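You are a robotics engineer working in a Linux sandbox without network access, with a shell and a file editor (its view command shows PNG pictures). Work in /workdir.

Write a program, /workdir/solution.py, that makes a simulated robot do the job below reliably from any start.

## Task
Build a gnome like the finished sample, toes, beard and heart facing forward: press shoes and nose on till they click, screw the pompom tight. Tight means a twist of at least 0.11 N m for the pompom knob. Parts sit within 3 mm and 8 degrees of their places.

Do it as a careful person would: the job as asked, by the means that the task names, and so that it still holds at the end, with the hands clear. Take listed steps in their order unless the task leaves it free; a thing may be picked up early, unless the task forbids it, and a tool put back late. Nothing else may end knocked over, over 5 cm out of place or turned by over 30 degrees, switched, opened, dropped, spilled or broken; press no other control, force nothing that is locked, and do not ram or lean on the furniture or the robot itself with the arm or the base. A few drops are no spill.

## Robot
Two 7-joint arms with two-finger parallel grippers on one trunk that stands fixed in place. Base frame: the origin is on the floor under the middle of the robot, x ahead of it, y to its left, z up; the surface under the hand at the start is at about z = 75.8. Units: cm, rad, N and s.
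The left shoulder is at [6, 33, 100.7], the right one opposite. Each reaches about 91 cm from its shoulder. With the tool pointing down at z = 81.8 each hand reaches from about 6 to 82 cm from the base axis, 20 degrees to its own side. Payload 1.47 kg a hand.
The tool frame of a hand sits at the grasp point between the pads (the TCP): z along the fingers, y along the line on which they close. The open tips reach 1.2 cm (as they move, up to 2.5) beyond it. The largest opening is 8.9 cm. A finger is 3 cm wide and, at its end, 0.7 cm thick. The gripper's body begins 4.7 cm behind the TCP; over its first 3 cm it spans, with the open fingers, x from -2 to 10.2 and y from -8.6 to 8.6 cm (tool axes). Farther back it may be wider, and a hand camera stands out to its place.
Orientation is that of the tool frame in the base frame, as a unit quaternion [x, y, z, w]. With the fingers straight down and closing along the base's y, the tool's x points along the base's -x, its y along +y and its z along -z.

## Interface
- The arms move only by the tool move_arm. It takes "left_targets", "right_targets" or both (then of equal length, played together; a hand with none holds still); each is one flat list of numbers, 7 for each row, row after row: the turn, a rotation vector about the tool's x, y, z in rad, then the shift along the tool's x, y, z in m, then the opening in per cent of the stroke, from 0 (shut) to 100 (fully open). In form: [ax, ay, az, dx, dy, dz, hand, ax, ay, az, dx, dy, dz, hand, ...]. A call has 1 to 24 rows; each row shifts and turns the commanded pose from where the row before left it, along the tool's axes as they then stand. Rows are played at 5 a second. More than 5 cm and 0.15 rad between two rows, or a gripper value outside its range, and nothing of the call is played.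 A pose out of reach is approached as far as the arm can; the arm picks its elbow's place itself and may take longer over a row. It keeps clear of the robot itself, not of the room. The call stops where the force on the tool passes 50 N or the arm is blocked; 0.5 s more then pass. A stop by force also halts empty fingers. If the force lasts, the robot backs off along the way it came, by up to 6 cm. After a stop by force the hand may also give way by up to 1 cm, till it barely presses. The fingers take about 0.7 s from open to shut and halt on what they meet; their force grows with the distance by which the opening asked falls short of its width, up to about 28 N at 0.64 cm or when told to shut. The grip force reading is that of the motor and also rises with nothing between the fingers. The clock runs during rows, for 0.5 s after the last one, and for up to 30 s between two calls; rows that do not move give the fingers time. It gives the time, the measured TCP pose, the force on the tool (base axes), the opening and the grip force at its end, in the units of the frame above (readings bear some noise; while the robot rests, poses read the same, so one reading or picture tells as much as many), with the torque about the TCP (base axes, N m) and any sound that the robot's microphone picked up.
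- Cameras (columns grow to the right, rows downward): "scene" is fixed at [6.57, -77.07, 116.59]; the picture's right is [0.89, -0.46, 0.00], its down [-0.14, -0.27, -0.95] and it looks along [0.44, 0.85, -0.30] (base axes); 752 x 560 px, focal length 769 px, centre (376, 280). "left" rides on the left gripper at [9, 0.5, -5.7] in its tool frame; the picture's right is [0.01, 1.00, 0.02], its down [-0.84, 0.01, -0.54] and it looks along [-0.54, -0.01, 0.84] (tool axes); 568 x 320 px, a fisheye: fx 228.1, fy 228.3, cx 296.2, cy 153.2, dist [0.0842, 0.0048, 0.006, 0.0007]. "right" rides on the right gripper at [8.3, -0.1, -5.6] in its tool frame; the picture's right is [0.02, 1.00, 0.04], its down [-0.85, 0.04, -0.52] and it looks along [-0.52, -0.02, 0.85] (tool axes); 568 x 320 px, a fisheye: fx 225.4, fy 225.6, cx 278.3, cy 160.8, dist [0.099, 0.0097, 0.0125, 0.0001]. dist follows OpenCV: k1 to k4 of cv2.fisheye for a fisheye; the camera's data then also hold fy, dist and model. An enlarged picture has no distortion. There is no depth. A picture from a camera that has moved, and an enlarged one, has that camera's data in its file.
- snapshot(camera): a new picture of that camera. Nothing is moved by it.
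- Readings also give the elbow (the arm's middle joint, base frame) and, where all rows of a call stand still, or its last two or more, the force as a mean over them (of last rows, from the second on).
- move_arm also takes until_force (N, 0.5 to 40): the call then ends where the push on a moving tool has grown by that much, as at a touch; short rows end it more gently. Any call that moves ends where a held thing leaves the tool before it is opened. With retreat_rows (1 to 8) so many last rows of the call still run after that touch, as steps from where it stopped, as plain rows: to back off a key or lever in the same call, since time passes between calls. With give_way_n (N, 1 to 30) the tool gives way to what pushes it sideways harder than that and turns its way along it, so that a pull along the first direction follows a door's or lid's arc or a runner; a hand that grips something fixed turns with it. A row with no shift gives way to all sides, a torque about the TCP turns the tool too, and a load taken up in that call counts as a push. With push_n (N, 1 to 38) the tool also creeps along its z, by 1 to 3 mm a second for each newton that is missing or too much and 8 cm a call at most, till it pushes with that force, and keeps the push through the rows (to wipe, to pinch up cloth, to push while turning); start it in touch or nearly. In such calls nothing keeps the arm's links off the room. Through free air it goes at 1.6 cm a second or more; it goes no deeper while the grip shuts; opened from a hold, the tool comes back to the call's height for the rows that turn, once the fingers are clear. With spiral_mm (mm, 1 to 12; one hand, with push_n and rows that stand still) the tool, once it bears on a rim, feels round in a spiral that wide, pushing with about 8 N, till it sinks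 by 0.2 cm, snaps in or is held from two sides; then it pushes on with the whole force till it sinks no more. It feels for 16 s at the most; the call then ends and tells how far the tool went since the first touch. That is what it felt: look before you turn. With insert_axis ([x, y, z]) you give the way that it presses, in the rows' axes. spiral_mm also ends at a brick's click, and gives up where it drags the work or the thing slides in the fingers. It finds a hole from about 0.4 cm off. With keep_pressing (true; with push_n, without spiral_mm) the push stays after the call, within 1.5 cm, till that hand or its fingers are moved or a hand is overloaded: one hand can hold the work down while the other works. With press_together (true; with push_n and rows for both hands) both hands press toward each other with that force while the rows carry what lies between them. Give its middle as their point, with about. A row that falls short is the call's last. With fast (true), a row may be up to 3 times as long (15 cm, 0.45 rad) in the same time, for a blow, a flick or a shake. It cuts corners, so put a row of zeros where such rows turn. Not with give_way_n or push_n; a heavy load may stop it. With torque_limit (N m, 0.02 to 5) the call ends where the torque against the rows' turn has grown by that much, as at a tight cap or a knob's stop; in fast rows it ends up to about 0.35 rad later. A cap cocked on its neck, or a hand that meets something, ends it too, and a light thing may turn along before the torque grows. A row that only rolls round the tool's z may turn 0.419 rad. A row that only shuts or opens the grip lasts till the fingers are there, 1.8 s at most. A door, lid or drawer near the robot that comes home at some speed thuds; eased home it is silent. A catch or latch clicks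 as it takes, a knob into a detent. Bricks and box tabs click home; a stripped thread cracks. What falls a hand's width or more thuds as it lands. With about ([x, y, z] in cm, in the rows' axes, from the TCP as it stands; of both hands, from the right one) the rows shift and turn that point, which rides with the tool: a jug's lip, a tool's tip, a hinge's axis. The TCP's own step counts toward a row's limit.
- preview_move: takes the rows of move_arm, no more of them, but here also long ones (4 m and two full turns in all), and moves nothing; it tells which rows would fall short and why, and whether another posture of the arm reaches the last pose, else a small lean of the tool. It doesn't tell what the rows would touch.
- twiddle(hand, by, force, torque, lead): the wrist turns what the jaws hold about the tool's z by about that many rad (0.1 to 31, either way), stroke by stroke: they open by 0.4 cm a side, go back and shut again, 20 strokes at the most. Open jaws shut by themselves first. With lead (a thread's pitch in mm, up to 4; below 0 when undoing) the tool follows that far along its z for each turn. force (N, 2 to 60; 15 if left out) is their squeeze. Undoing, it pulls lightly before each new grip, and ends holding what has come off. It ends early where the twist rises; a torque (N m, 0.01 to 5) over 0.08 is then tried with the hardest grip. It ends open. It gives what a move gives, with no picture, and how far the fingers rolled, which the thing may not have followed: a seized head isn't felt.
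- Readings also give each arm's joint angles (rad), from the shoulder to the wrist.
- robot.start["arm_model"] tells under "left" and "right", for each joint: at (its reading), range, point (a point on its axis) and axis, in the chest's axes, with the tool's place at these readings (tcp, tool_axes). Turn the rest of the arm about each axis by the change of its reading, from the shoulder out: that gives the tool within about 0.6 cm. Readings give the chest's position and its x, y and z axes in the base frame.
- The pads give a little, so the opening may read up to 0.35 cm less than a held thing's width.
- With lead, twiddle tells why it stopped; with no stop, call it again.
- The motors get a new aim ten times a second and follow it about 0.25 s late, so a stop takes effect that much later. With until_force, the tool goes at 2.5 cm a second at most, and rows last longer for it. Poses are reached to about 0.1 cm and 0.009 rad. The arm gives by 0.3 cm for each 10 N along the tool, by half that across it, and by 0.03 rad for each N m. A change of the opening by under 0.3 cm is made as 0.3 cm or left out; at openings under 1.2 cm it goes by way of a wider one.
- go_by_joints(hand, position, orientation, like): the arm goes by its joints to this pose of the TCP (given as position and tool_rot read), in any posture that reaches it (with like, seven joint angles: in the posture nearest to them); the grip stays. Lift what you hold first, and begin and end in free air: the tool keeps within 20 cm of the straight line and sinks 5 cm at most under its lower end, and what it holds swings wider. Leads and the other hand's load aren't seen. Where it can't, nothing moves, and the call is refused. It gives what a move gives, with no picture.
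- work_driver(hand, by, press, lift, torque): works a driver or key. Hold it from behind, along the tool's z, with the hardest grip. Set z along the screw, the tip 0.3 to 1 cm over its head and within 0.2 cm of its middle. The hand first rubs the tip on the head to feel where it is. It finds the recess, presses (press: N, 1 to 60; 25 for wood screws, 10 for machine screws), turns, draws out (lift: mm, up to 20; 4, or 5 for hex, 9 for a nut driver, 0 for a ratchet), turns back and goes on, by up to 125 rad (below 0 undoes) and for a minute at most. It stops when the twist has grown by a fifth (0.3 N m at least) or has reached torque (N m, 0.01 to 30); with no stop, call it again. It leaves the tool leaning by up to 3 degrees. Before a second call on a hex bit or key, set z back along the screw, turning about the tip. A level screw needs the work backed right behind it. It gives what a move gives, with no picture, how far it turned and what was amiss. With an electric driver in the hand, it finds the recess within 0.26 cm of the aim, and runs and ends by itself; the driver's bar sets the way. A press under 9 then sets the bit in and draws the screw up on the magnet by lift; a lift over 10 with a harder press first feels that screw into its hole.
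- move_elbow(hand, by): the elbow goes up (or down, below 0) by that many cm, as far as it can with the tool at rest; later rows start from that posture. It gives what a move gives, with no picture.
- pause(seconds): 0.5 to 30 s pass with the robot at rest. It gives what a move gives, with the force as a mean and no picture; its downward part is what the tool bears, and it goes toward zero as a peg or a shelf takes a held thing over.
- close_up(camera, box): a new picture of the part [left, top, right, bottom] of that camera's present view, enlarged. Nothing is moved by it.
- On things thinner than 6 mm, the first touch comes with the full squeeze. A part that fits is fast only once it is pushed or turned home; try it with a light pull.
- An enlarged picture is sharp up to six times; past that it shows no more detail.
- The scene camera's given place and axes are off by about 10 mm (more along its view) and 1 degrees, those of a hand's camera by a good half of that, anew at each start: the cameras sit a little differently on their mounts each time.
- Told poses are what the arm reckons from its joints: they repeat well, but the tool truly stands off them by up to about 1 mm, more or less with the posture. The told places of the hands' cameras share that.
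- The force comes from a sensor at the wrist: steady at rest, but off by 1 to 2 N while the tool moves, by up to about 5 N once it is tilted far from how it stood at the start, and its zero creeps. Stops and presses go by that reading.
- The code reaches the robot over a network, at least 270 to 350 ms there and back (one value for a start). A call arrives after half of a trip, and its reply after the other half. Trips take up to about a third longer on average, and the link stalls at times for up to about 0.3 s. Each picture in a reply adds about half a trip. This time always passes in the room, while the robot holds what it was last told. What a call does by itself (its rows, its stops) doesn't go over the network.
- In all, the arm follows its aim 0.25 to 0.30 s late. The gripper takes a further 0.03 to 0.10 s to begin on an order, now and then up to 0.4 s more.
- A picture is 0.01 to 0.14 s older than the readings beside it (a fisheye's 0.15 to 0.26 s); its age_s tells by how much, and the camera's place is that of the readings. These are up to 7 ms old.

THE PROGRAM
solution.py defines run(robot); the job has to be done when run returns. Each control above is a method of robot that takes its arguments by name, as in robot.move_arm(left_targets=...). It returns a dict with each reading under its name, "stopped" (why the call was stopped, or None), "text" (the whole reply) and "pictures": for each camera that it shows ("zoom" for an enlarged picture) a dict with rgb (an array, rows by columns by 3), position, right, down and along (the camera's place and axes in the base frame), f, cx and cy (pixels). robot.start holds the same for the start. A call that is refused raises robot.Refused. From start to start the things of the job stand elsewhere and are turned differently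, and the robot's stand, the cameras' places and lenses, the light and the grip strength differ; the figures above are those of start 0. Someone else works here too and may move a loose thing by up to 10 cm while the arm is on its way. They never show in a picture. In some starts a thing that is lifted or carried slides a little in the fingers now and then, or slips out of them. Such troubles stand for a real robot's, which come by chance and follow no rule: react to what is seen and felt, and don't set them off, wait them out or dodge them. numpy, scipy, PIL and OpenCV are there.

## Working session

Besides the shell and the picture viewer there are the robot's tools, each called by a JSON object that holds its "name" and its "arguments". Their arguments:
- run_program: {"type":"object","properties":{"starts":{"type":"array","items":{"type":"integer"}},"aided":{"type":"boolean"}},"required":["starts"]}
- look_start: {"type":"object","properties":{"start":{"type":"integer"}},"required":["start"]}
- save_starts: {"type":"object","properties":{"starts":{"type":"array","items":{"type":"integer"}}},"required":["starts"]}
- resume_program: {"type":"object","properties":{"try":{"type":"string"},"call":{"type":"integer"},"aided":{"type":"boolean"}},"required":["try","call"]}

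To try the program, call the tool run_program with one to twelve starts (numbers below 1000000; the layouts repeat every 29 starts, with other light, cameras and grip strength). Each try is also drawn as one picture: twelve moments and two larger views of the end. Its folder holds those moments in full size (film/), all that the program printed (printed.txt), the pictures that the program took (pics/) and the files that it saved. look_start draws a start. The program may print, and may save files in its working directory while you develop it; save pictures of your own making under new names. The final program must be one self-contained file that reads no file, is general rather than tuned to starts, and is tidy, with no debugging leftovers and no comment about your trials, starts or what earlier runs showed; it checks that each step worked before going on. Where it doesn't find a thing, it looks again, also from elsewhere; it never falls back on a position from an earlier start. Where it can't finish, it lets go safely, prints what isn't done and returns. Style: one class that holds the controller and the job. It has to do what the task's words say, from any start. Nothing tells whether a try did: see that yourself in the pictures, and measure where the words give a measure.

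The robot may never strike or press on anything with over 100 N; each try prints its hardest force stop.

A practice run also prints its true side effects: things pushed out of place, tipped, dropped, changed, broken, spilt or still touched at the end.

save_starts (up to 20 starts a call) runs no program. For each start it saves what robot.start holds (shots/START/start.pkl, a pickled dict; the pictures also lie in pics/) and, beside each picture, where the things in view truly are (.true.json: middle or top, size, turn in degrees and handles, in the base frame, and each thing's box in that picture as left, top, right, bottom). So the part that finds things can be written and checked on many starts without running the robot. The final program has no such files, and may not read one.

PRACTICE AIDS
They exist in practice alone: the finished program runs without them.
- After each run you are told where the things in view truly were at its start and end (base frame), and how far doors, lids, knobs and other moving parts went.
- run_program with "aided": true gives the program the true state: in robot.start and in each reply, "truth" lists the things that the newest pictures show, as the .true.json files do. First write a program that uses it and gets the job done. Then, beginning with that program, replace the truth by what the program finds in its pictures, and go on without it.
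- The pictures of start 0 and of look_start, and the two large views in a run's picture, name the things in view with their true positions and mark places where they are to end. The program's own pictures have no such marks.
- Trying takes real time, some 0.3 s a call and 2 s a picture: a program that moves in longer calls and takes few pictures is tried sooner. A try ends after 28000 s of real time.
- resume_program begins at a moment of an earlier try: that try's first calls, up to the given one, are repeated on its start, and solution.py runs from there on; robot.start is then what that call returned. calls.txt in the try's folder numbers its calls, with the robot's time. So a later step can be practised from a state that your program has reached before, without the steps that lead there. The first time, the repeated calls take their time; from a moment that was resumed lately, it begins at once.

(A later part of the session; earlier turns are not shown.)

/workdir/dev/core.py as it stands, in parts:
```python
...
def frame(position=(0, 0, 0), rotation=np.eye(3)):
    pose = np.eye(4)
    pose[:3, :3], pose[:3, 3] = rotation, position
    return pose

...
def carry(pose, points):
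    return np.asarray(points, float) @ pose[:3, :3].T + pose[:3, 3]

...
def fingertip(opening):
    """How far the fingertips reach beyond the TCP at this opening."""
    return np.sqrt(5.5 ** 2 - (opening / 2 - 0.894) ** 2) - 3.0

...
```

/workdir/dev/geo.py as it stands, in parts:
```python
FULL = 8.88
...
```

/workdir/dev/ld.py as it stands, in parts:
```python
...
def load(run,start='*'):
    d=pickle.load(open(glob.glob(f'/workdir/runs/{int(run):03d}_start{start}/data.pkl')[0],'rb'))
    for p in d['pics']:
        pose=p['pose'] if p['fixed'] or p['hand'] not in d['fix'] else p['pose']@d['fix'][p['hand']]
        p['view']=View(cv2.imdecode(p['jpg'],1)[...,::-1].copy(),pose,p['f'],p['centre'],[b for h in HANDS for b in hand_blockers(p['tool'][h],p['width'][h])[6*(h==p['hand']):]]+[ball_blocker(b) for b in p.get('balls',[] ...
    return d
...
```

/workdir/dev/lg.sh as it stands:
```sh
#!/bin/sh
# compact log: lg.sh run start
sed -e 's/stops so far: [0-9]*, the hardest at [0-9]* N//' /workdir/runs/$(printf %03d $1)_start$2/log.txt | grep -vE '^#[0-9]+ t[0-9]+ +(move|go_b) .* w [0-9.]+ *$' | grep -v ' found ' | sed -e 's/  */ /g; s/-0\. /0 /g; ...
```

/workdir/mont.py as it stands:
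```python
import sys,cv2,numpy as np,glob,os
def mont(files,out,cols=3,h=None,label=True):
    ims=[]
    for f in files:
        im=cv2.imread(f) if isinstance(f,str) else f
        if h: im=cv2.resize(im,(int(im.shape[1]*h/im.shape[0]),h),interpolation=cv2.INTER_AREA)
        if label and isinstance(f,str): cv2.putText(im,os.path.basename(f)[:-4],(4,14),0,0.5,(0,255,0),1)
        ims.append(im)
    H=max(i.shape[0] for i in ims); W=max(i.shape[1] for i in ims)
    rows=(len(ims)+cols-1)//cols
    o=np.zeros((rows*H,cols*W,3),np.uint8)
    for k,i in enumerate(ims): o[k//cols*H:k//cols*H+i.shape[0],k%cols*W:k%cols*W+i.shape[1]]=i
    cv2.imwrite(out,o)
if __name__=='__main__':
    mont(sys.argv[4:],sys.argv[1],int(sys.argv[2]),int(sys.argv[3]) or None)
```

```bash
cd /workdir/dev && sed -n 1,60p ld.py | grep -n "^def" ; for s in 345 347; do echo == $s; ./lg.sh 32 $s | awk '/== nose/{f=1} f' | grep -vE 'base None|hat None' | sed -n '6,40p' | cut -c1-170; done
```

```text
4:def load(run,start='*'):
10:def show(ims,out='a',cols=4,h=None,labels=None):
17:def bright(im,gain): return (255*(im/255.)**(1/gain)).astype(np.uint8)
18:def showp(P,idx,out='a',cols=4,h=None,gain=1):
20:def rect(view,o,a,b,ra,rb,ppc=30,grid=1.0,gain=1.0):
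38:def fit_case(d,k):
46:def drawn(view,shape,poses,gain=1.5):
52:def showf(d,ks,out='a',cols=4,h=None,gain=1.5):
58:def calls(d,a,b):
== 345
#479 t787 feed 0.25:0 0.39:0 0.64:-0 0.71:-0 0.75:3 h -6.22
#487 t798 fit62 nose None [40.71 -34.51 76.93] 150.0 d [-0.1 0.05 0.06] [0 0 0.] sup 0.99 len 14 err [0 0 0.]
#492 t806 grip r [40.69 -34.53 79.7] F [0.1, 0.0, -0.3] tw 0.00 w 2.11 G 26.8 tilt -0
#493 t806 fit63 nose right [40.73 -34.52 76.9] 149.3 d [-0.02 0 -0.03] [0 0 -0.7] sup 0.98 len 5 err [0 0 0.]
#498 t813 fit66 nose right [45.39 -23.5 88.19] 90.1 d [0.01 -0.02 0] [-0.1 0.1 0.1] sup 1.00 len 5 err [0 0 -0.]
#503 t819 fit67 beard left [45.45 -20.9 79.31] -90.5 d [-0.07 -0.01 0.05] [-0.3 -1.1 -0.1] sup 0.78 len 103 err [0 0 -0.] -1
#507 t824 fit68 nose right [45.36 -21.52 84.22] 90.1 d [-0.03 0.01 0.03] [0.1 0 0] sup 0.94 len 8 err [0.1 -0.1 0]
#507 t824 fit69 beard left [45.46 -20.9 79.31] -90.5 d [0 0 -0.] [0 0 -0.] sup 0.79 len 15 err [0.1 0 0] -1
#516 t835 feed 0.15:-0 0.36:-0 0.49:1 0.69:0 0.93:-0 h 0.28
#518 t837 feed 0.07:2 0.09:7 h 0.21
#522 t842 shoulder r [45.44 -22.39 86.43] F [-0.1, -0.5, 0.2] tw -0.00 w 1.71
#524 t845 move r [45.5 -22.19 85.87] F [-0.2, -0.7, -0.2] tw -0.00 w 2.11 stopped in row 1 (right hand): the held thing left the tool; the commanded pose is now the measu
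#529 t854 -- set down beard
#533 t860 fit70 beard left [58.57 9.02 92.51] -178.3 d [0.18 -0.02 0] [-0.1 -0.7 0.1] sup 0.96 len 18 err [0.1 0 0.1] -0
#544 t874 feed 0.19:0 0.43:-0 0.66:0 0.87:0 1.15:-0 1.38:0 1.61:0 1.78:2 1.79:5 h -1.98
#551 t884 inspect
#563 t910 fit71 beard None [59.7 8.9 83.7] -178.1 d [-0.03 0.01 -0.03] [0 0 0.4] sup 0.83 len 88 err [0 0 0.1] -0
#563 t910 fit72 nose beard [56.52 8.78 85.12] 52.4 d [0 -0.01 0.08] [0 0 -0.] sup 0.95 len 14 err [0 -0.1 0]
#563 t910 == nose
#573 t943 fit73 beard None [59.7 8.92 83.72] -178.2 d [0 -0.02 0.03] [0 0 -0.1] sup 0.89 len 80 err [0 0 0.1] -0
#577 t952 grip l [59.7 8.97 86.53] F [-0.6, -0.2, -0.2] tw 0.01 w 5.61 G 26.8 tilt -0
#578 t952 fit74 beard left [59.68 8.94 83.7] -177.9 d [0.02 -0.02 -0.02] [-0.3 0.4 0.3] sup 0.87 len 42 err [0 -0.1 0.1] 0
#582 t960 go_b l [47.4 -6.22 98.73] F [-0.1, -0.4, -0.9] tw 0.05 w 5.61 heard: thud
#585 t965 fit77 beard left [38.19 -40.89 84.37] -89.4 d [-0.07 -0.04 0.02] [-0.3 -1.4 0] sup 0.81 len 42 err [0 0 0.] 1
#591 t974 feed 0.22:0 0.33:0 0.50:0 0.72:-0 0.84:4 h -6.27
#598 t982 fit78 nose beard [38.12 -41.22 82.7] 90.4 d [-0.12 0.2 0.06] [0 0 -0.] sup 0.22 len 14 err [-7. -21.7 8.2]
#598 t982 !! the nose is not where it was
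#600 t985 -- set down beard
#605 t998 fit79 beard left [59.56 8.99 92.74] -178.3 d [0.03 0.04 0.05] [0.4 0.3 0.1] sup 0.83 len 42 err [0 0 0.1] -0
#619 t1015 feed 0.27:-0 0.53:0 0.74:0 0.97:0 1.17:0 1.44:0 1.64:0 1.78:2 1.77:5 h -1.93
#659 t1079 tour left edge 71 table 76.88
#692 t1126 tour right edge 65 table 76.88
#692 t1126 fit81 sample None [63.55 23.21 76.98] 168.6 d [0 0.01 0.01] [0 0.1 0] sup 0.90 len 215 
#692 t1126 fit83 beard None [59.67 8.99 83.74] -177.7 d [-0.02 -0.11 -0.1] [-0.1 -0.1 0.7] sup 0.70 len 189 err [0.1 0.1 0.1] 0
#692 t1126 fit84 heart None [40.56 -6.96 77.79] 168.5 d [-0.04 -0.02 -0.03] [-0.1 0 0.5] sup 0.93 len 124 err [0.1 0 0.3] 109
== 347
#403 t696 feed 0.22:0 0.31:0 0.56:-0 0.67:0 0.84:1 0.84:4 h -6.47
#411 t708 fit51 nose None [42.05 18.45 75.49] 105.0 d [-0.03 -0.03 0.01] [0 0 0.] sup 1.00 len 13 err [0 0 0.1]
#415 t716 grip l [41.99 18.6 78.56] F [-0.1, -0.1, -0.1] tw 0.02 w 2.12 G 27.9 tilt -24
#416 t716 fit52 nose left [42.06 18.42 75.47] 104.4 d [-0.03 0 -0.01] [0 0.1 -0.6] sup 1.00 len 5 err [0.2 0 0.1]
#423 t728 fit55 nose left [52.35 -8.01 86.72] 149.0 d [0.05 -0.02 -0.01] [-0.4 -0.2 -0.8] sup 1.00 len 5 err [0.1 0.1 0.1]
#428 t734 fit56 beard right [55.01 -9.24 77.86] 149.7 d [-0.02 -0.22 0.28] [-1.2 -2.6 -0.5] sup 0.71 len 62 err [0.3 0.1 0] 3
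#432 t738 fit57 nose left [54.56 -8.99 82.81] 149.0 d [0 0 -0.] [-0.1 0 -0.1] sup 1.00 len 5 err [0.1 0.1 0.1]
#432 t738 fit58 beard right [55.01 -9.24 77.86] 149.7 d [0 0 0.] [0 0 -0.] sup 0.00 len 0 err [0.3 0.1 0] 3
#439 t748 feed 0.21:-0 0.40:-0 0.62:-0 0.77:-0 0.93:2 h 0.26
#441 t750 feed 0.01:2 0.06:5 h 0.25
#445 t755 shoulder l [53.65 -8.43 85.18] F [-0.2, 0.3, 1.4] tw 0.01 w 1.72
#461 t774 feed 0.08:3 0.66:-0 0.66:3 0.77:5 0.95:6 1.33:4 1.37:8 1.42:13 1.44:16 1.50:20 1.57:22 1.66:25 1.70:27 1.81:30 1.91:33 2.02:36
#469 t788 -- set down beard
#474 t798 fit59 beard right [52.86 33.22 90.55] -165.0 d [0.12 0.1 -0.2] [0.5 6.4 1.3] sup 0.62 len 24 err [1.4 0.3 -0.9] 4
#478 t808 feed 0.15:2 0.19:4 h -0.39
#483 t815 feed 0.19:1 0.27:3 h -0.50
#490 t824 feed 0.28:-0 0.41:0 0.48:3 h -0.66
#499 t836 feed 0.32:-0 0.55:-0 0.66:2 1.04:0 1.32:0 1.48:0 1.50:3 h -1.67
#506 t849 inspect
#516 t872 fit60 beard None [53.9 33.68 82.21] -168.0 d [0.67 0.13 -0.4] [0 -0.2 -1.4] sup 0.76 len 84 err [0.1 0.1 0.1] -0
#516 t872 fit61 nose beard [51.55 33.22 82.81] -111.4 d [0.81 -0.05 -0.7] [0 0 0.] sup 0.61 len 9 err [7.4 3.4 9.3]
#516 t872 == nose
#525 t895 fit62 beard None [53.9 33.72 82.21] -168.2 d [-0.01 -0.04 0] [0 -0.1 -0.2] sup 0.84 len 62 err [0.1 0.1 0.1] -0
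#530 t905 grip l [53.16 33.55 85.24] F [-0.3, 0.1, 2.5] tw -0.01 w 5.61 G 27.9 tilt -28
#531 t905 fit63 beard left [53.91 33.76 82.2] -168.2 d [-0.02 -0.04 -0.01] [0 0.2 0] sup 0.87 len 20 err [0.1 0.1 0.1] -0
#538 t915 fit66 beard left [37.49 23.19 82.87] -121.1 d [-0.01 0.02 -0.05] [-0.2 0.4 -0.7] sup 0.83 len 20 err [0 0 0.] -1
#544 t924 feed 0.12:-0 0.32:0 0.52:0 0.64:0 0.72:4 h -6.42
#553 t938 fit67 nose beard [37. 22.12 79.92] -119.5 d [0.79 0.06 0.02] [0 0 0.] sup 0.76 len 8 err [-7.4 -8.2 7.3]
#556 t944 move r [36.28 20.75 83.17] F [-0.8, 0.6, -0.2] tw -0.00 w 3.0 stopped in row 1 (right hand): the force on the tool changed by as much as was asked; the commande
#561 t950 grip r [36.4 20.82 82.52] F [-1.8, -3.8, 2.5] tw -0.00 w 0.61 G 26.4 tilt -37
#562 t952 !! missed the nose
#567 t961 -- set down beard
#571 t969 fit68 beard left [53.96 33.64 91.23] -168.1 d [-0.55 0.02 0.14] [-0.6 18.6 -1.6] sup 0.98 len 17 err [0 0.2 0] -4
#576 t978 feed 0.19:-0 0.43:-0 0.51:4 h -0.73
#580 t982 feed 0.22:0 0.41:0 0.48:3 h -0.72
```

```bash
cd /workdir/dev; awk '/def press/,/def steady/' old/job_r26.py;  awk '/def push_home/,/def press/' old/job_r26.py | head -30
```

```text
    def press(self, name, give):
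        """Presses the part onto its peg till it clicks: in the grip, and then harder with the shut fingertips."""
        hand, clicks = give.hand, self.clicks
        borne = BORNE * self.state[OTHER[hand] + "_grasp_force"] if name == "nose" else 38
        self.square(name)
        self.feed(hand, shifted(self.aim[hand], -(self.height(name) + 1.1) * self.seat(name)[:3, 2]), min(borne - 3, 15))
        if self.clicks > clicks:
            self.clicked.add(name)
        self.release(name, host(name), give.way)
        if name not in self.clicked:
            self.push_home(name, hand, borne)

    def push_home(self, name, hand, limit):
        """Presses on the very top of the part with the edge of the shut fingertips, which does not turn it."""
        self.attach(name, host(name), self.seated(name))
        self.measure(name, self.look_twice(hand, name))
        if abs(yaw_of(inverse(self.seated(name)) @ self.pose(name))) > 3.5:
            raise Trouble("the %s has turned on its peg" % kind(name))
        top, axis, clicks = carry(self.pose(name), 2.5 * UP), self.seat(name)[:3, 2], self.clicks
        lean = np.arcsin(-axis @ self.aim[hand][:3, 0])
        side = np.sign(lean if name == "nose" else self.pose(name)[:3, 0] @ self.aim[hand][:3, 0]) or 1
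        self.grip(hand, 0)
        leaning = self.aim[hand] @ frame(rotation=turn([0, -side * max(rad(14) - side * lean, 0), 0]))
        if name != "nose" and self.clear_to(hand, leaning):
            self.move(hand, leaning, rest=0)
            self.exit[hand] = leaning
        self.settle(hand, frame(top, self.aim[hand][:3, :3]) @ frame((-1.45 * side * (name != "nose" or abs(lean) > 0.08), 0, -fingertip(0))))
        self.feed(hand, shifted(self.aim[hand], -(1.2 + limit / 9) * axis), limit, 0.3)
        if self.clicks > clicks:
            self.clicked.add(name)
        self.withdraw(hand)

    def squeeze(self):
        """Presses the nose home between the jaws, with the beard back on its stand."""
        take, clicks = cheapest(self.takes("beard", SQUEEZING_GRASPS)), self.clicks
        if not take:
            raise Trouble("no hand gets round the beard and the nose")
        self.grasp("beard", take)
        if self.clicks > clicks:
            self.clicked.add("nose")
        self.release("beard", None, take.way)
        self.clear_hands()

    def steady(self, hand):
    def push_home(self, name, hand, limit):
        """Presses on the very top of the part with the edge of the shut fingertips, which does not turn it."""
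        self.attach(name, host(name), self.seated(name))
        self.measure(name, self.look_twice(hand, name))
        if abs(yaw_of(inverse(self.seated(name)) @ self.pose(name))) > 3.5:
            raise Trouble("the %s has turned on its peg" % kind(name))
        top, axis, clicks = carry(self.pose(name), 2.5 * UP), self.seat(name)[:3, 2], self.clicks
        lean = np.arcsin(-axis @ self.aim[hand][:3, 0])
        side = np.sign(lean if name == "nose" else self.pose(name)[:3, 0] @ self.aim[hand][:3, 0]) or 1
        self.grip(hand, 0)
        leaning = self.aim[hand] @ frame(rotation=turn([0, -side * max(rad(14) - side * lean, 0), 0]))
        if name != "nose" and self.clear_to(hand, leaning):
            self.move(hand, leaning, rest=0)
            self.exit[hand] = leaning
        self.settle(hand, frame(top, self.aim[hand][:3, :3]) @ frame((-1.45 * side * (name != "nose" or abs(lean) > 0.08), 0, -fingertip(0))))
        self.feed(hand, shifted(self.aim[hand], -(1.2 + limit / 9) * axis), limit, 0.3)
        if self.clicks > clicks:
            self.clicked.add(name)
        self.withdraw(hand)

    def squeeze(self):
        """Presses the nose home between the jaws, with the beard back on its stand."""
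        take, clicks = cheapest(self.takes("beard", SQUEEZING_GRASPS)), self.clicks
        if not take:
            raise Trouble("no hand gets round the beard and the nose")
        self.grasp("beard", take)
        if self.clicks > clicks:
            self.clicked.add("nose")
        self.release("beard", None, take.way)
        self.clear_hands()
```

```bash
cd /workdir/dev && sed -n 58,87p ld.py | cut -c1-220; cat > x1.py <<'EOF'
exec(open('ld.py').read())
for s,a,b in ((345,517,526),(340,197,208),(318,357,367),(347,440,449),(347,184,192)):
    d=load(32,s); print('==',s)
    for n,c,arg,r in d['log']:
        if a<=n<=b:
            h='left' if 'left_targets' in arg else 'right'; rows=np.reshape(arg[h+'_targets'],(-1,7))
            T=frame(r[h+'_position'],Rotation.from_quat(r[h+'_tool_rot']).as_matrix()); w=r[h+'_grip_width']
            print(n,'cmd',(T[:3,:3]@rows[:,3:6].sum(0)*100).round(2),'op %.2f'%(rows[-1,6]*FULL/100),'pos',r[h+'_position'],'tipz %.2f'%carry(T,(0,0,fingertip(w)))[2],'w',w,'G',r[h+'_grasp_force'],'F',r[h+'_contact_force'],'S' if r['stopped'] else '')
EOF
python x1.py
```

```text
def calls(d,a,b):
    for n,c,arg,r in d['log']:
        if a<=n<=b:
            h=arg.get('hand') or ('left' if 'left_targets' in arg else 'right'); R=Rotation.from_quat(r[h+'_tool_rot']).as_matrix()
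            print(n,'t%.0f'%r['t'],c[:4],h[0],np.array(r[h+'_position']),'z',R[:,2].round(2),'F',r[h+'_contact_force'],'w',r[h+'_grip_width'],r[h+'_grasp_force'],r.get('heard') or '',(r['stopped'] or '')[:50])
def story(d,names,tol=0.25,ytol=2.5):
    """changes of the true places over the pictures"""
    last={}
    for p in d['pics']:
        o=''
        for t in p['truth'] or []:
            k=KEYS.get(t['name'])
            if k in names and 'size' in t:
                if k not in last or np.linalg.norm(np.subtract(t['centre'],last[k]['centre']))>tol or abs((t['yaw']-last[k]['yaw']+180)%360-180)>ytol:
                    last[k]=t; o+=' %s%s %.0f'%(k,t['centre'],t['yaw'])
        if o: print(p['tag'],o)
def revive(run,s,k):
    """a builder in the state of mark k"""
    import os; d=load(run,s); n,blob=d['marks'][k]; st=pickle.load(open(f'/workdir/shots/{s%29}/start.pkl','rb'))
    r=[r for m,c,a,r in d['log'] if m<=n][-1]; st['chest position']=r['chest position']
    class R: start=st
    c=GnomeBuilder(R); c.state=r; c.__dict__.update(pickle.loads(blob)); return c,d
def misses(d,k,gain=1.2,size=800):
    f,shape,views=fit_case(d,k); dbg={}; fit=fit_pose(shape,f['fit'][0],views,[.002]*3+[.02]*3+[.01],None,f['fit'][1],dbg); i=0; ims=[]
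    for v,(P,N) in zip(views,dbg['keep']):
        z=size/568; im=cv2.resize(bright(v.rgb,gain),None,fx=z,fy=z)
        for p,g,t in zip(project(v,P),dbg['good'][i:],dbg['top'][i:]):
            cv2.circle(im,tuple(np.rint(((p+.5)*z-.5)*16).astype(int).tolist()),14,(0,255,0) if g else (255,0,0) if t>4 else (0,80,255),-1,cv2.LINE_AA,4)
        i+=len(P); ims.append(im)
    return ims
== 345
517 cmd [ 0.    0.07 -0.16] op 0.00 pos [45.47, -22.05, 85.44] tipz 83.15 w 2.11 G 26.9 F [0.0, -1.6, 2.0] 
518 cmd [-0.    0.06 -0.17] op 0.00 pos [45.5, -22.0, 85.44] tipz 83.15 w 2.11 G 26.9 F [-1.0, -2.6, 6.2] 
519 cmd [ 0.06 -0.09  0.26] op 0.00 pos [45.47, -22.01, 85.45] tipz 83.16 w 2.11 G 26.9 F [-0.3, -0.7, 0.6] 
520 cmd [0. 0. 0.] op 2.91 pos [45.47, -22.0, 85.45] tipz 83.18 w 2.88 G 0.0 F [-0.1, -0.3, -0.2] 
521 cmd [-0.04 -0.43  0.97] op 2.91 pos [45.44, -22.4, 86.42] tipz 84.15 w 2.88 G 0.1 F [-0.1, -0.4, -0.1] 
522 cmd [0. 0. 0.] op 1.66 pos [45.44, -22.39, 86.43] tipz 84.14 w 1.71 G 0.8 F [-0.1, -0.5, 0.2] 
523 cmd [ 0.    0.12 -0.27] op 1.66 pos [45.47, -22.41, 86.25] tipz 83.96 w 1.89 G 2.0 F [0.1, -1.5, 1.6] 
524 cmd [ 0.01  0.11 -0.28] op 1.66 pos [45.5, -22.19, 85.87] tipz 83.58 w 2.11 G 18.4 F [-0.2, -0.7, -0.2] S
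525 cmd [0. 0. 0.] op 2.91 pos [45.5, -22.19, 85.87] tipz 83.60 w 2.91 G 0.0 F [-0.2, -0.5, -0.4] 
526 cmd [-0.   -2.54  5.44] op 2.91 pos [45.41, -24.73, 91.32] tipz 89.05 w 2.91 G 0.1 F [0.2, -0.4, -0.1] 
== 340
197 cmd [ 0. -0.  0.] op 0.00 pos [47.29, -5.47, 81.51] tipz 79.03 w 2.44 G 27.5 F [0.3, 0.6, 0.3] 
198 cmd [ 0.   -0.   -0.17] op 0.00 pos [47.33, -5.49, 81.49] tipz 79.01 w 2.44 G 28.1 F [-0.4, 1.5, 3.4] 
199 cmd [ 0.02 -0.02  0.2 ] op 0.00 pos [47.33, -5.49, 81.5] tipz 79.02 w 2.44 G 28.5 F [0.4, 0.8, 0.6] 
200 cmd [0. 0. 0.] op 3.24 pos [47.33, -5.48, 81.5] tipz 79.06 w 3.25 G 0.0 F [0.4, 0.6, -0.1] 
201 cmd [-0.02  0.03  0.8 ] op 3.24 pos [47.3, -5.44, 82.27] tipz 79.82 w 3.25 G 0.0 F [0.3, 0.6, -0.3] 
202 cmd [0. 0. 0.] op 1.99 pos [47.35, -5.44, 82.35] tipz 79.86 w 1.97 G 0.0 F [0.4, 0.7, 1.0] 
203 cmd [ 0.   -0.   -0.28] op 1.99 pos [47.37, -5.46, 82.31] tipz 79.82 w 2.0 G 1.2 F [-0.2, 1.3, 4.2] 
204 cmd [-0.01  0.01 -0.28] op 1.99 pos [47.36, -5.48, 82.27] tipz 79.78 w 2.09 G 2.0 F [-0.5, 1.7, 7.5] 
205 cmd [-0.02  0.02 -0.28] op 1.99 pos [47.41, -5.4, 82.16] tipz 79.67 w 2.15 G 15.8 F [-1.5, 4.6, 11.8] 
206 cmd [-0.05  0.1  -0.28] op 1.99 pos [47.41, -5.39, 82.14] tipz 79.65 w 2.15 G 15.2 F [-2.5, 4.9, 16.1] 
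207 cmd [-0.07  0.1  -0.28] op 1.99 pos [47.13, -5.21, 80.94] tipz 78.46 w 2.49 G 11.4 F [0.9, 0.3, 0.9] S
208 cmd [0. 0. 0.] op 3.29 pos [47.12, -5.2, 80.94] tipz 78.50 w 3.28 G 0.0 F [0.3, 0.5, -0.3] 
== 318
357 cmd [ 0.06 -0.03 -0.15] op 0.00 pos [53.36, -8.57, 84.06] tipz 82.39 w 2.12 G 27.2 F [-0.6, 1.5, 0.4] 
358 cmd [ 0.06 -0.02 -0.16] op 0.00 pos [53.35, -8.58, 84.04] tipz 82.37 w 2.12 G 27.8 F [-1.2, 1.9, 2.8] 
359 cmd [-0.02  0.01  0.18] op 0.00 pos [53.33, -8.56, 84.04] tipz 82.37 w 2.12 G 27.9 F [-0.3, 1.4, 0.5] 
360 cmd [0. 0. 0.] op 2.92 pos [53.42, -8.59, 84.05] tipz 82.40 w 3.0 G 0.0 F [-0.2, 1.2, -0.1] 
361 cmd [-0.36  0.21  0.87] op 2.92 pos [52.93, -8.39, 84.93] tipz 83.27 w 3.0 G 0.0 F [-0.2, 1.4, -0.1] 
362 cmd [ 0.04  0.02 -0.02] op 2.92 pos [53.09, -8.34, 84.92] tipz 83.26 w 3.0 G 0.0 F [-0.1, 1.3, 0.0] 
363 cmd [-0.07 -0.02 -0.01] op 2.92 pos [53.03, -8.44, 84.84] tipz 83.18 w 3.0 G 0.1 F [-0.4, 1.2, 0.0] 
364 cmd [-0.03  0.05  0.05] op 2.92 pos [52.98, -8.24, 84.92] tipz 83.26 w 3.0 G 0.0 F [-0.3, 1.4, -0.1] 
365 cmd [0. 0. 0.] op 1.67 pos [52.99, -8.28, 84.9] tipz 83.22 w 1.68 G 0.0 F [-0.4, 1.2, 0.2] S
366 cmd [0. 0. 0.] op 2.48 pos [52.99, -8.28, 84.9] tipz 83.23 w 2.48 G 0.1 F [-0.4, 1.2, 0.1] 
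367 cmd [-2.19  1.28  5.44] op 2.48 pos [50.81, -7.03, 90.31] tipz 88.64 w 2.48 G 0.0 F [-0.6, 1.2, 0.0] 
== 347
440 cmd [ 0.06 -0.03 -0.16] op 0.00 pos [53.9, -8.59, 84.3] tipz 82.58 w 2.12 G 27.5 F [-0.9, 0.5, 3.5] 
441 cmd [ 0.06 -0.03 -0.16] op 0.00 pos [54.0, -8.67, 84.3] tipz 82.58 w 2.12 G 27.7 F [-2.1, 1.6, 6.4] 
442 cmd [-0.01 -0.01  0.35] op 0.00 pos [53.98, -8.65, 84.33] tipz 82.61 w 2.12 G 28.1 F [-0.2, 0.3, 1.2] 
443 cmd [0. 0. 0.] op 2.92 pos [53.98, -8.66, 84.33] tipz 82.62 w 2.88 G 0.2 F [0.3, -0.1, 0.1] 
444 cmd [-0.31  0.21  0.87] op 2.92 pos [53.64, -8.46, 85.17] tipz 83.46 w 2.88 G 0.0 F [0.4, -0.1, 0.0] 
445 cmd [0. 0. 0.] op 1.67 pos [53.65, -8.43, 85.18] tipz 83.45 w 1.72 G 0.8 F [-0.2, 0.3, 1.4] 
446 cmd [ 0.09 -0.05 -0.26] op 1.67 pos [53.71, -8.48, 85.12] tipz 83.39 w 1.81 G 2.2 F [-1.8, 1.1, 4.0] 
447 cmd [ 0.08 -0.05 -0.27] op 1.67 pos [53.78, -8.59, 84.55] tipz 82.82 w 1.68 G 1.4 F [-1.3, 0.2, 0.6] 
448 cmd [ 0.06 -0.06 -0.27] op 1.67 pos [53.89, -8.66, 84.6] tipz 82.88 w 1.72 G 0.8 F [-1.5, 0.7, 3.7] 
449 cmd [ 0.08 -0.06 -0.26] op 1.67 pos [54.04, -8.76, 84.55] tipz 82.84 w 1.76 G 2.0 F [-1.6, 0.8, 5.9] 
== 347
184 cmd [-0.01  0.01 -0.17] op 0.00 pos [51.35, 6.08, 80.81] tipz 78.40 w 2.44 G 27.9 F [-0.9, 0.4, 4.8] 
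185 cmd [-0.   -0.07  0.29] op 0.00 pos [51.33, 6.09, 80.82] tipz 78.41 w 2.44 G 27.9 F [0.1, -0.4, 1.2] 
186 cmd [0. 0. 0.] op 3.24 pos [51.33, 6.1, 80.84] tipz 78.46 w 3.23 G 0.0 F [0.0, 0.0, 1.1] 
187 cmd [ 0.01 -0.05  0.73] op 3.24 pos [51.32, 6.02, 81.59] tipz 79.21 w 3.23 G 0.1 F [0.2, -0.4, 0.0] 
188 cmd [0. 0. 0.] op 1.99 pos [51.37, 5.98, 81.78] tipz 79.36 w 1.99 G 0.8 F [0.1, -0.8, 1.1] S
189 cmd [0. 0. 0.] op 2.79 pos [51.37, 5.98, 81.78] tipz 79.38 w 2.79 G 0.2 F [0.2, -0.4, 0.2] 
190 cmd [-0.  0.  6.] op 2.79 pos [51.38, 5.99, 87.71] tipz 85.31 w 2.79 G 0.1 F [0.1, -0.2, -0.2] Traceback (most recent call last):
  File "/workdir/dev/x1.py", line 6, in <module>
    h='left' if 'left_targets' in arg else 'right'; rows=np.reshape(arg[h+'_targets'],(-1,7))
                                                                    ~~~^^^^^^^^^^^^^^
KeyError: 'right_targets'
```

```bash
cd /workdir/dev && ./lg.sh 32 347 | awk '/^#17[0-9] /{f=1} /== body/{f=0} f' | grep -vE '(hat|body|sample|beard|heart|pompom|nose) None' | cut -c1-170; for s in 310 316 318 340 344 345 346 347; do ./lg.sh 32 $s | grep -A2 ' shoulder' | awk '/shoulder/{printf "w%s ",$NF} /feed/{$1="";$2="";$3="";print} /held thing/{print "LEFT"}' | sed "s/^/$s /" | cut -c1-130; done
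```

```text
#170 t309 fit15 base None [56.87 6.56 75.4] -153.7 d [-0.06 -0.01 -0.06] [0 0 0.2] sup 0.82 len 54 err [0.2 0.3 0] 0
#174 t313 fit16 shoe2 left [51.91 6.33 79.38] -152.9 d [0 0.02 0.06] [0.4 0.5 0.7] sup 0.97 len 16 err [0.1 0 0.1] 1
#174 t313 fit17 base None [56.87 6.56 75.4] -153.7 d [0 0 0.] [0 0 -0.] sup 0.00 len 0 err [0.2 0.3 0] 0
#180 t321 feed 0.22:0 0.44:-0 0.61:0 0.73:-0 0.96:-0 h 0.28
#181 t321 fit18 shoe2 left [51.82 6.3 77.84] -154.9 d [0.02 -0.03 -0.04] [-0.5 -0.3 -1.3] sup 0.98 len 10 err [0 0.1 0.1] -1
#184 t325 feed 0.06:2 0.06:5 h 0.17
#188 t331 move l [51.37 5.98 81.78] F [0.1, -0.8, 1.1] tw 0.01 w 1.99 stopped in row 1 (left hand): the held thing left the tool; the commanded pose is now the measured o
#190 t334 !! stopped in row 1 (left hand): the held thing left the tool; the commanded pose is now the measured one
#228 t395 tour left edge 64 table 75.42
#262 t449 tour right edge 72 table 75.42
#262 t449 fit19 base None [56.91 6.47 75.39] -153.7 d [0 0.09 -0.01] [0.2 0.1 0] sup 0.88 len 218 err [0.2 0.3 0] 0
#262 t449 fit27 shoe2 base [51.87 6.24 77.71] -153.2 d [-0.05 -0.03 -0.05] [0 0 0.6] sup 0.89 len 65 err [0.1 0 0.1] -0
#262 t449 == shoe2
#273 t472 fit28 shoe2 base [51.92 6.24 77.75] -153.0 d [-0.04 0.03 0.04] [0 0 0.2] sup 0.97 len 27 err [0.1 0 0.1] 0
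#279 t481 grip l [51.25 5.92 80.79] F [0.3, -0.5, 0.9] tw 0.02 w 2.44 G 27.5 tilt 21
#280 t481 fit29 shoe2 left [51.95 6.17 77.77] -153.7 d [0 0.07 0.02] [0 0 -0.7] sup 0.85 len 10 err [0.1 0.1 0.1] 0
#281 t481 fit30 shoe2 left [51.96 6.19 77.78] -154.0 d [-0.01 -0.01 0.01] [-0.2 -0.1 -0.3] sup 0.85 len 10 err [0.1 0.1 0.1] 0
#284 t486 feed 0.01:2 0.02:6 h 0.17
#288 t491 shoulder l [51.26 5.84 81.5] F [0.2, -0.4, 0.4] tw 0.01 w 2.21
#292 t496 move l [51.25 5.79 81.38] F [-4.1, 3.0, 17.4] tw -0.05 w 2.21 heard: snap
#292 t496 feed 0.02:5 0.02:9 0.04:14 0.12:17
#298 t508 inspect
#311 t533 fit31 base None [57.06 6.45 75.44] -153.0 d [-0.12 0.09 0.05] [0 0 0.7] sup 0.94 len 104 err [0.2 0.2 0.1] 0
#311 t533 fit32 shoe1 base [53.88 2.58 77.64] -158.5 d [0 0 -0.] [0 0 -0.3] sup 0.90 len 28 err [0.1 0.1 0.1] 0
#311 t533 fit33 shoe2 base [52.05 6.14 77.65] -152.8 d [0.01 0 0.01] [0 0 0.2] sup 0.91 len 27 err [0.1 0 0.1] 0
310 w1.98    0.03:4 0.08:7 0.18:11 0.18:14 0.18:18 0.18:23 0.18:24 0.18:29 0.18:34 0.19:38
310 LEFT
310 w2.27    0.02:5 0.02:9 0.03:14 0.04:17 0.15:21
310 w2.27    0.01:4 0.03:8 0.13:14
310 w1.66 LEFT
316 w2.29    0.01:6 0.11:10
316 w2.29    0.02:6 0.03:9 0.04:14 0.12:17
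316 w1.67    0.09:3 0.13:5 0.25:8
318 w2.24    0.01:4 0.02:9 0.03:11 0.04:14 0.12:18
318 w2.28    0.02:5 0.03:8 0.08:12
318 w1.72    0.09:5 0.61:0
340 w1.97 LEFT
340 w2.23    0.02:5 0.02:8 0.03:13 0.03:17 0.05:19 0.14:21
340 w1.71 LEFT
344 w2.21    0.02:5 0.03:11 0.10:15
344 w2.29    0.02:5 0.03:11 0.03:15 0.05:19 0.15:25
344 w1.79    0.26:-1 0.26:4 0.28:8 0.29:11 0.31:15 0.41:18
345 w2.23    0.01:3 0.02:9 0.02:14 0.16:19
345 w2.23    0.03:6 0.03:8 0.13:13
345 w1.71 LEFT
346 w2.29    0.02:4 0.03:9 0.04:15 0.13:18
346 w2.32    -0.01:6 0.00:11 0.01:15 0.12:19
346 w1.73    0.02:4 0.12:6 0.88:1 0.94:4 1.05:6 1.45:5 1.73:6 1.79:9 1.83:12 1.89:15 1.95:18 2.00:21 2.06:24 2.12:26 2.22:28
346 w1.67    0.02:3 0.52:1 0.56:4 0.63:7 0.69:10 0.77:11 0.85:14 0.93:15 1.08:16 1.25:18 1.40:19 1.55:21 1.62:25
347 w2.25    0.04:4 0.07:8 0.13:11
347 w2.21    0.02:5 0.02:9 0.04:14 0.12:17
347 w1.72    0.08:3 0.66:-0 0.66:3 0.77:5 0.95:6 1.33:4 1.37:8 1.42:13 1.44:16 1.50:20 1.57:22 1.66:25 1.70:27 1.81:30 1.91:33 2.0
```

```bash
cd /workdir/dev && ./lg.sh 32 347 | awk '/== shoe1/{f=1} /== shoe2/{f=0} f' | grep -vE '(hat|body|sample|beard|heart|pompom|nose) None' | cut -c1-170;  ./lg.sh 32 310 | awk '/== shoe1/{f=1} /== shoe2/{f=0} f' | grep -vE '(hat|body|sample|beard|heart|pompom|nose|base) None' | cut -c1-150 | head -16
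```

```text
#78 t136 == shoe1
#87 t180 fit0 shoe1 None [59.64 -6. 75.43] 2.3 d [-0.01 -0.03 0.1] [0 0 0.4] sup 0.99 len 28 err [0.1 0 0.1] 0
#91 t188 grip r [60.4 -6.04 78.45] F [0.1, 0.3, 0.4] tw 0.01 w 2.44 G 27.8 tilt 21
#92 t188 fit1 shoe1 right [59.65 -5.94 75.4] 1.9 d [0.01 0.05 -0.03] [0 0.1 -0.5] sup 0.93 len 10 err [0 0 0.] -0
#98 t201 fit2 shoe1 right [53.56 2.74 83.58] -152.8 d [-0.06 0.03 -0.01] [0.5 -0.5 0.9] sup 0.91 len 9 err [0.1 0 0] 1
#103 t207 fit3 base None [56.74 6.36 75.41] -154.2 d [0.07 0.14 0.01] [-0.1 0 -0.5] sup 0.79 len 49 err [0.2 0 0] -0
#107 t211 fit4 shoe1 right [53.5 2.59 79.33] -155.3 d [0.01 -0.03 0.06] [-0.7 0.4 -1.3] sup 0.83 len 16 err [0.1 0 0.1] -0
#107 t211 fit5 base None [56.74 6.38 75.41] -154.2 d [-0.01 -0.02 0] [0 0 -0.] sup 0.80 len 2 err [0.2 0.1 0] -0
#113 t219 feed 0.19:0 0.40:-0 0.62:0 0.81:0 0.91:0 h 0.32
#114 t219 fit6 shoe1 right [53.51 2.58 77.91] -153.6 d [-0.01 0.02 -0.03] [0.4 -0.3 0.7] sup 0.81 len 9 err [0.1 0 0.1] 0
#117 t223 feed 0.07:1 0.08:3 h 0.13
#122 t230 shoulder r [52.85 2.29 81.44] F [0.7, 0.7, 1.0] tw 0.01 w 2.25
#125 t234 move r [52.91 2.3 81.31] F [-2.8, -2.3, 11.5] tw 0.01 w 2.25 heard: snap
#125 t234 feed 0.04:4 0.07:8 0.13:11
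#131 t247 inspect
#144 t271 fit7 base None [56.82 6.52 75.46] -153.9 d [-0.14 -0.09 0.05] [0 0 0.3] sup 0.82 len 81 err [0.1 0.2 0.1] 0
#144 t271 fit8 shoe1 base [53.58 2.71 77.66] -159.2 d [-0.01 0 0] [0 0 -5.3] sup 0.89 len 27 err [0.1 0.1 0.1] -0
#77 t130 == shoe1
#86 t175 fit0 shoe1 None [36.33 1.96 76.33] 12.6 d [-0.1 -0.04 0.12] [0 0 -0.2] sup 0.97 len 30 err [0 0 0.1] -0
#89 t182 move r [36.74 2.06 79.46] F [0.0, 0.0, 0.2] tw -0.01 w 4.29 stopped in row 1 (right hand): the force on the tool changed by as much as was as
#92 t185 grip r [36.66 1.98 79.25] F [-0.2, -0.2, 0.1] tw -0.01 w 2.43 G 26.9 tilt -7
#93 t185 fit1 shoe1 right [36.33 1.85 76.32] 12.3 d [-0.02 -0.11 -0.01] [0 0.2 -0.2] sup 0.98 len 10 err [0 0 0.1] -1
#98 t197 fit2 shoe1 right [50.83 2.47 84.45] -87.4 d [-0.1 0.04 -0.09] [0.5 -0.1 2.3] sup 0.89 len 10 err [0 0.2 0.2] 3
#107 t206 fit4 shoe1 right [50.7 2.24 80.19] -91.6 d [0.11 -0.02 0.05] [-0.5 -1.5 -1.6] sup 0.98 len 14 err [0 0.1 0.2] 0
#115 t216 feed 0.13:-0 0.29:1 0.56:0 0.72:0 0.88:0 h 0.27
#116 t216 fit6 shoe1 right [50.79 2.42 78.75] -90.5 d [-0.04 0.01 0] [0 0.2 -0.3] sup 0.92 len 10 err [0 0.2 0.2] 1
#119 t220 feed 0.01:3 0.02:6 h 0.26
#123 t226 shoulder r [50.85 2.04 82.61] F [-0.2, -0.5, 1.5] tw -0.01 w 1.98
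#133 t237 feed 0.03:4 0.08:7 0.18:11 0.18:14 0.18:18 0.18:23 0.18:24 0.18:29 0.18:34 0.19:38
#134 t239 move r [50.84 2.1 82.47] F [0.3, -0.4, -0.1] tw -0.00 w 2.21 stopped in row 3 (right hand): the held thing left the tool; the commanded pose
#140 t249 inspect
#153 t274 fit8 shoe1 base [50.84 2.31 78.56] -95.0 d [-0.02 0.01 0] [0 0 -4.6] sup 0.86 len 28 err [0 0 0.] -0
#153 t274 == shoe1
```

```bash
cd /workdir/dev && for s in 315 316 317 318 340 341 342 343; do echo "== $s"; ./lg.sh 26 $s | awk '/== body/{exit} 1' | awk '/==/{printf "\n%s:",$4} / grip /{printf " tilt%s",$NF} /feed/ && !/ h /{printf " PUSH[%s %s %s]",$(NF-2),$(NF-1),$NF} /snap/{printf " SNAP"} /fit.* shoe. base/{match($0,/\] \[[^]]*\] sup/); s=substr($0,RSTART+3,RLENGTH-8); n=split(s,a," "); printf " %s:%s",substr($4,5),a[n]} /!!/{printf " !!"}' | cut -c1-200 | head -8; echo; done
```

```text
== 315

shoe1: tilt21 SNAP 1:-0.1
shoe2: tilt21 2:-1.9 SNAP PUSH[0.39:12 0.39:16 0.47:21] 1:-0.1 2:-1.9

== 316

shoe1: !!
shoe1: tilt21 SNAP 1:-1.2
shoe2: tilt14 2:-1.2 SNAP PUSH[0.46:7 0.47:12 0.61:15] 1:-0.1 2:-2.3

== 317

shoe1: tilt21 1:-1.2 SNAP PUSH[0.48:14 0.49:16 0.59:21] 1:-1.
shoe2: tilt21 2:0.4 SNAP PUSH[0.45:11 0.52:14 0.59:18] 1:-0.2 2:-0.5

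== 318

shoe1: !!
shoe1: tilt-7 SNAP 1:0. PUSH[0.35:34 0.36:37 0.37:42] !! 1:-0.6
shoe1: 1:0.3 tilt21 1:-0.2 PUSH[0.49:30 0.49:35 0.50:40] !! 1:0.1
shoe1: 1:-0. tilt21 1:-0.1 PUSH[0.47:30 0.47:36 0.47:41] !! 1:-0.1
shoe1: 1:0.2 tilt21 1:-0.1 PUSH[0.51:30 0.51:34 0.51:39] !!

== 340

shoe1: tilt-7 1:0.2 SNAP PUSH[0.54:11 0.55:14 0.65:17] 1:-0.5
shoe2: tilt21 !!
shoe2: tilt21 2:-2. SNAP PUSH[0.45:9 0.47:13 0.58:15] 1:-0.3 2:-6.4

== 341

shoe1: tilt21 1:-0.3 SNAP PUSH[0.49:11 0.50:13 0.58:15] 1:-0.1
shoe2: tilt14 SNAP 1:0.1 2:0.2

== 342

shoe1: tilt-7 1:0.1 SNAP PUSH[0.41:11 0.44:16 0.50:19] 1:-0.5
shoe2: tilt-7 !!
shoe2: tilt21 SNAP 1:0. 2:0.3

== 343

shoe1: !!
shoe1: tilt-7 1:3.8 !! 1:-0.4
shoe1: 1:0.6 tilt21 1:0.1 SNAP PUSH[0.47:10 0.49:13 0.58:18] 1:-0.1
shoe2: tilt14 2:0.4 SNAP PUSH[0.40:14 0.42:16 0.51:21] 1:0.1 2:0.5
```

```bash
cd /workdir/dev && cat > x1.py <<'EOF'
exec(open('ld.py').read())
for s in (315,316,317,340,341,342,343):
    try: d=load(26,s)
    except Exception as e: print(s,e); continue
    L=d['log']; last=-9
    for i,(n,c,arg,r) in enumerate(L):
        if c!='move_arm': continue
        h='left' if 'left_targets' in arg else 'right'
        if r[h+'_grip_width']>0.2: continue
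        R=Rotation.from_quat(r[h+'_tool_rot']).as_matrix(); F=np.array(r[h+'_contact_force'])
        if np.linalg.norm(F)<2.0: r0=r; continue
        F=(F-r0[h+'_contact_force'])@R; T=(np.array(r[h+'_ft_torque'])-r0[h+'_ft_torque'])@R*100
        nxt=np.linalg.norm(L[i+1][3][h+'_contact_force']) if i+1<len(L) else 0
        if np.linalg.norm(F)>10 and nxt<6 and n<700:
            z=2.4; x=(z*F[0]-T[1])/F[2]; y=(T[0]+z*F[1])/F[2]
            print(s,n,h[0],'z',r[h+'_position'][2],'tilt %.0f'%np.degrees(np.arcsin(-R[2,0])),'F',F.round(1),'x %.2f y %.2f'%(x,y),'moved',((np.array(r[h+'_position'])-r0[h+'_position'])@R).round(2),r.get('heard') or '')
EOF
python x1.py
```

```text
315 272 r z 83.93 tilt 21 F [ -4.8  -5.6 -20. ] x 1.34 y 0.25 moved [0.05 0.1  0.22] snap
315 528 l z 92.11 tilt -45 F [  1.8   0.9 -13.8] x -0.21 y 0.20 moved [0.7  0.11 0.94] snap
316 310 r z 83.82 tilt 14 F [ -0.2  -2.7 -13.3] x 1.36 y -0.33 moved [ 0.05 -0.03  0.17] snap
317 142 r z 83.67 tilt 21 F [ -5.5  -4.2 -19.8] x 1.46 y -0.09 moved [0.08 0.06 0.26] snap
317 232 l z 83.74 tilt 22 F [ -2.7   2.8 -18.5] x 1.62 y -0.23 moved [ 0.13 -0.    0.27] snap
340 144 l z 82.76 tilt -5 F [  2.6   3.4 -16.8] x -1.22 y 0.52 moved [-0.06 -0.05  0.33] snap
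340 348 l z 83.01 tilt 19 F [ -6.   -1.9 -14. ] x 1.59 y -0.12 moved [0.12 0.18 0.21] snap
341 140 r z 83.72 tilt 21 F [ -3.9  -2.3 -14.4] x 1.00 y -0.17 moved [0.06 0.01 0.23] snap
341 406 r z 91.98 tilt -44 F [  1.3  -1.2 -11.6] x -0.19 y 0.43 moved [ 0.34 -0.15  0.87] snap
342 141 r z 82.45 tilt -5 F [  5.8   3.8 -18.4] x -1.37 y -0.08 moved [-0.06 -0.    0.28] snap
342 488 r z 96.87 tilt -45 F [  4.7  -0.4 -15.4] x -0.14 y -0.00 moved [ 0.96 -0.17  1.39] 
343 351 r z 83.69 tilt 21 F [ -5.7  -4.9 -16.6] x 1.69 y -0.26 moved [0.12 0.01 0.23] snap
343 438 r z 83.6 tilt 15 F [ -3.1  -4.4 -20.5] x 1.55 y -0.39 moved [-0.01  0.06  0.19] snap
```

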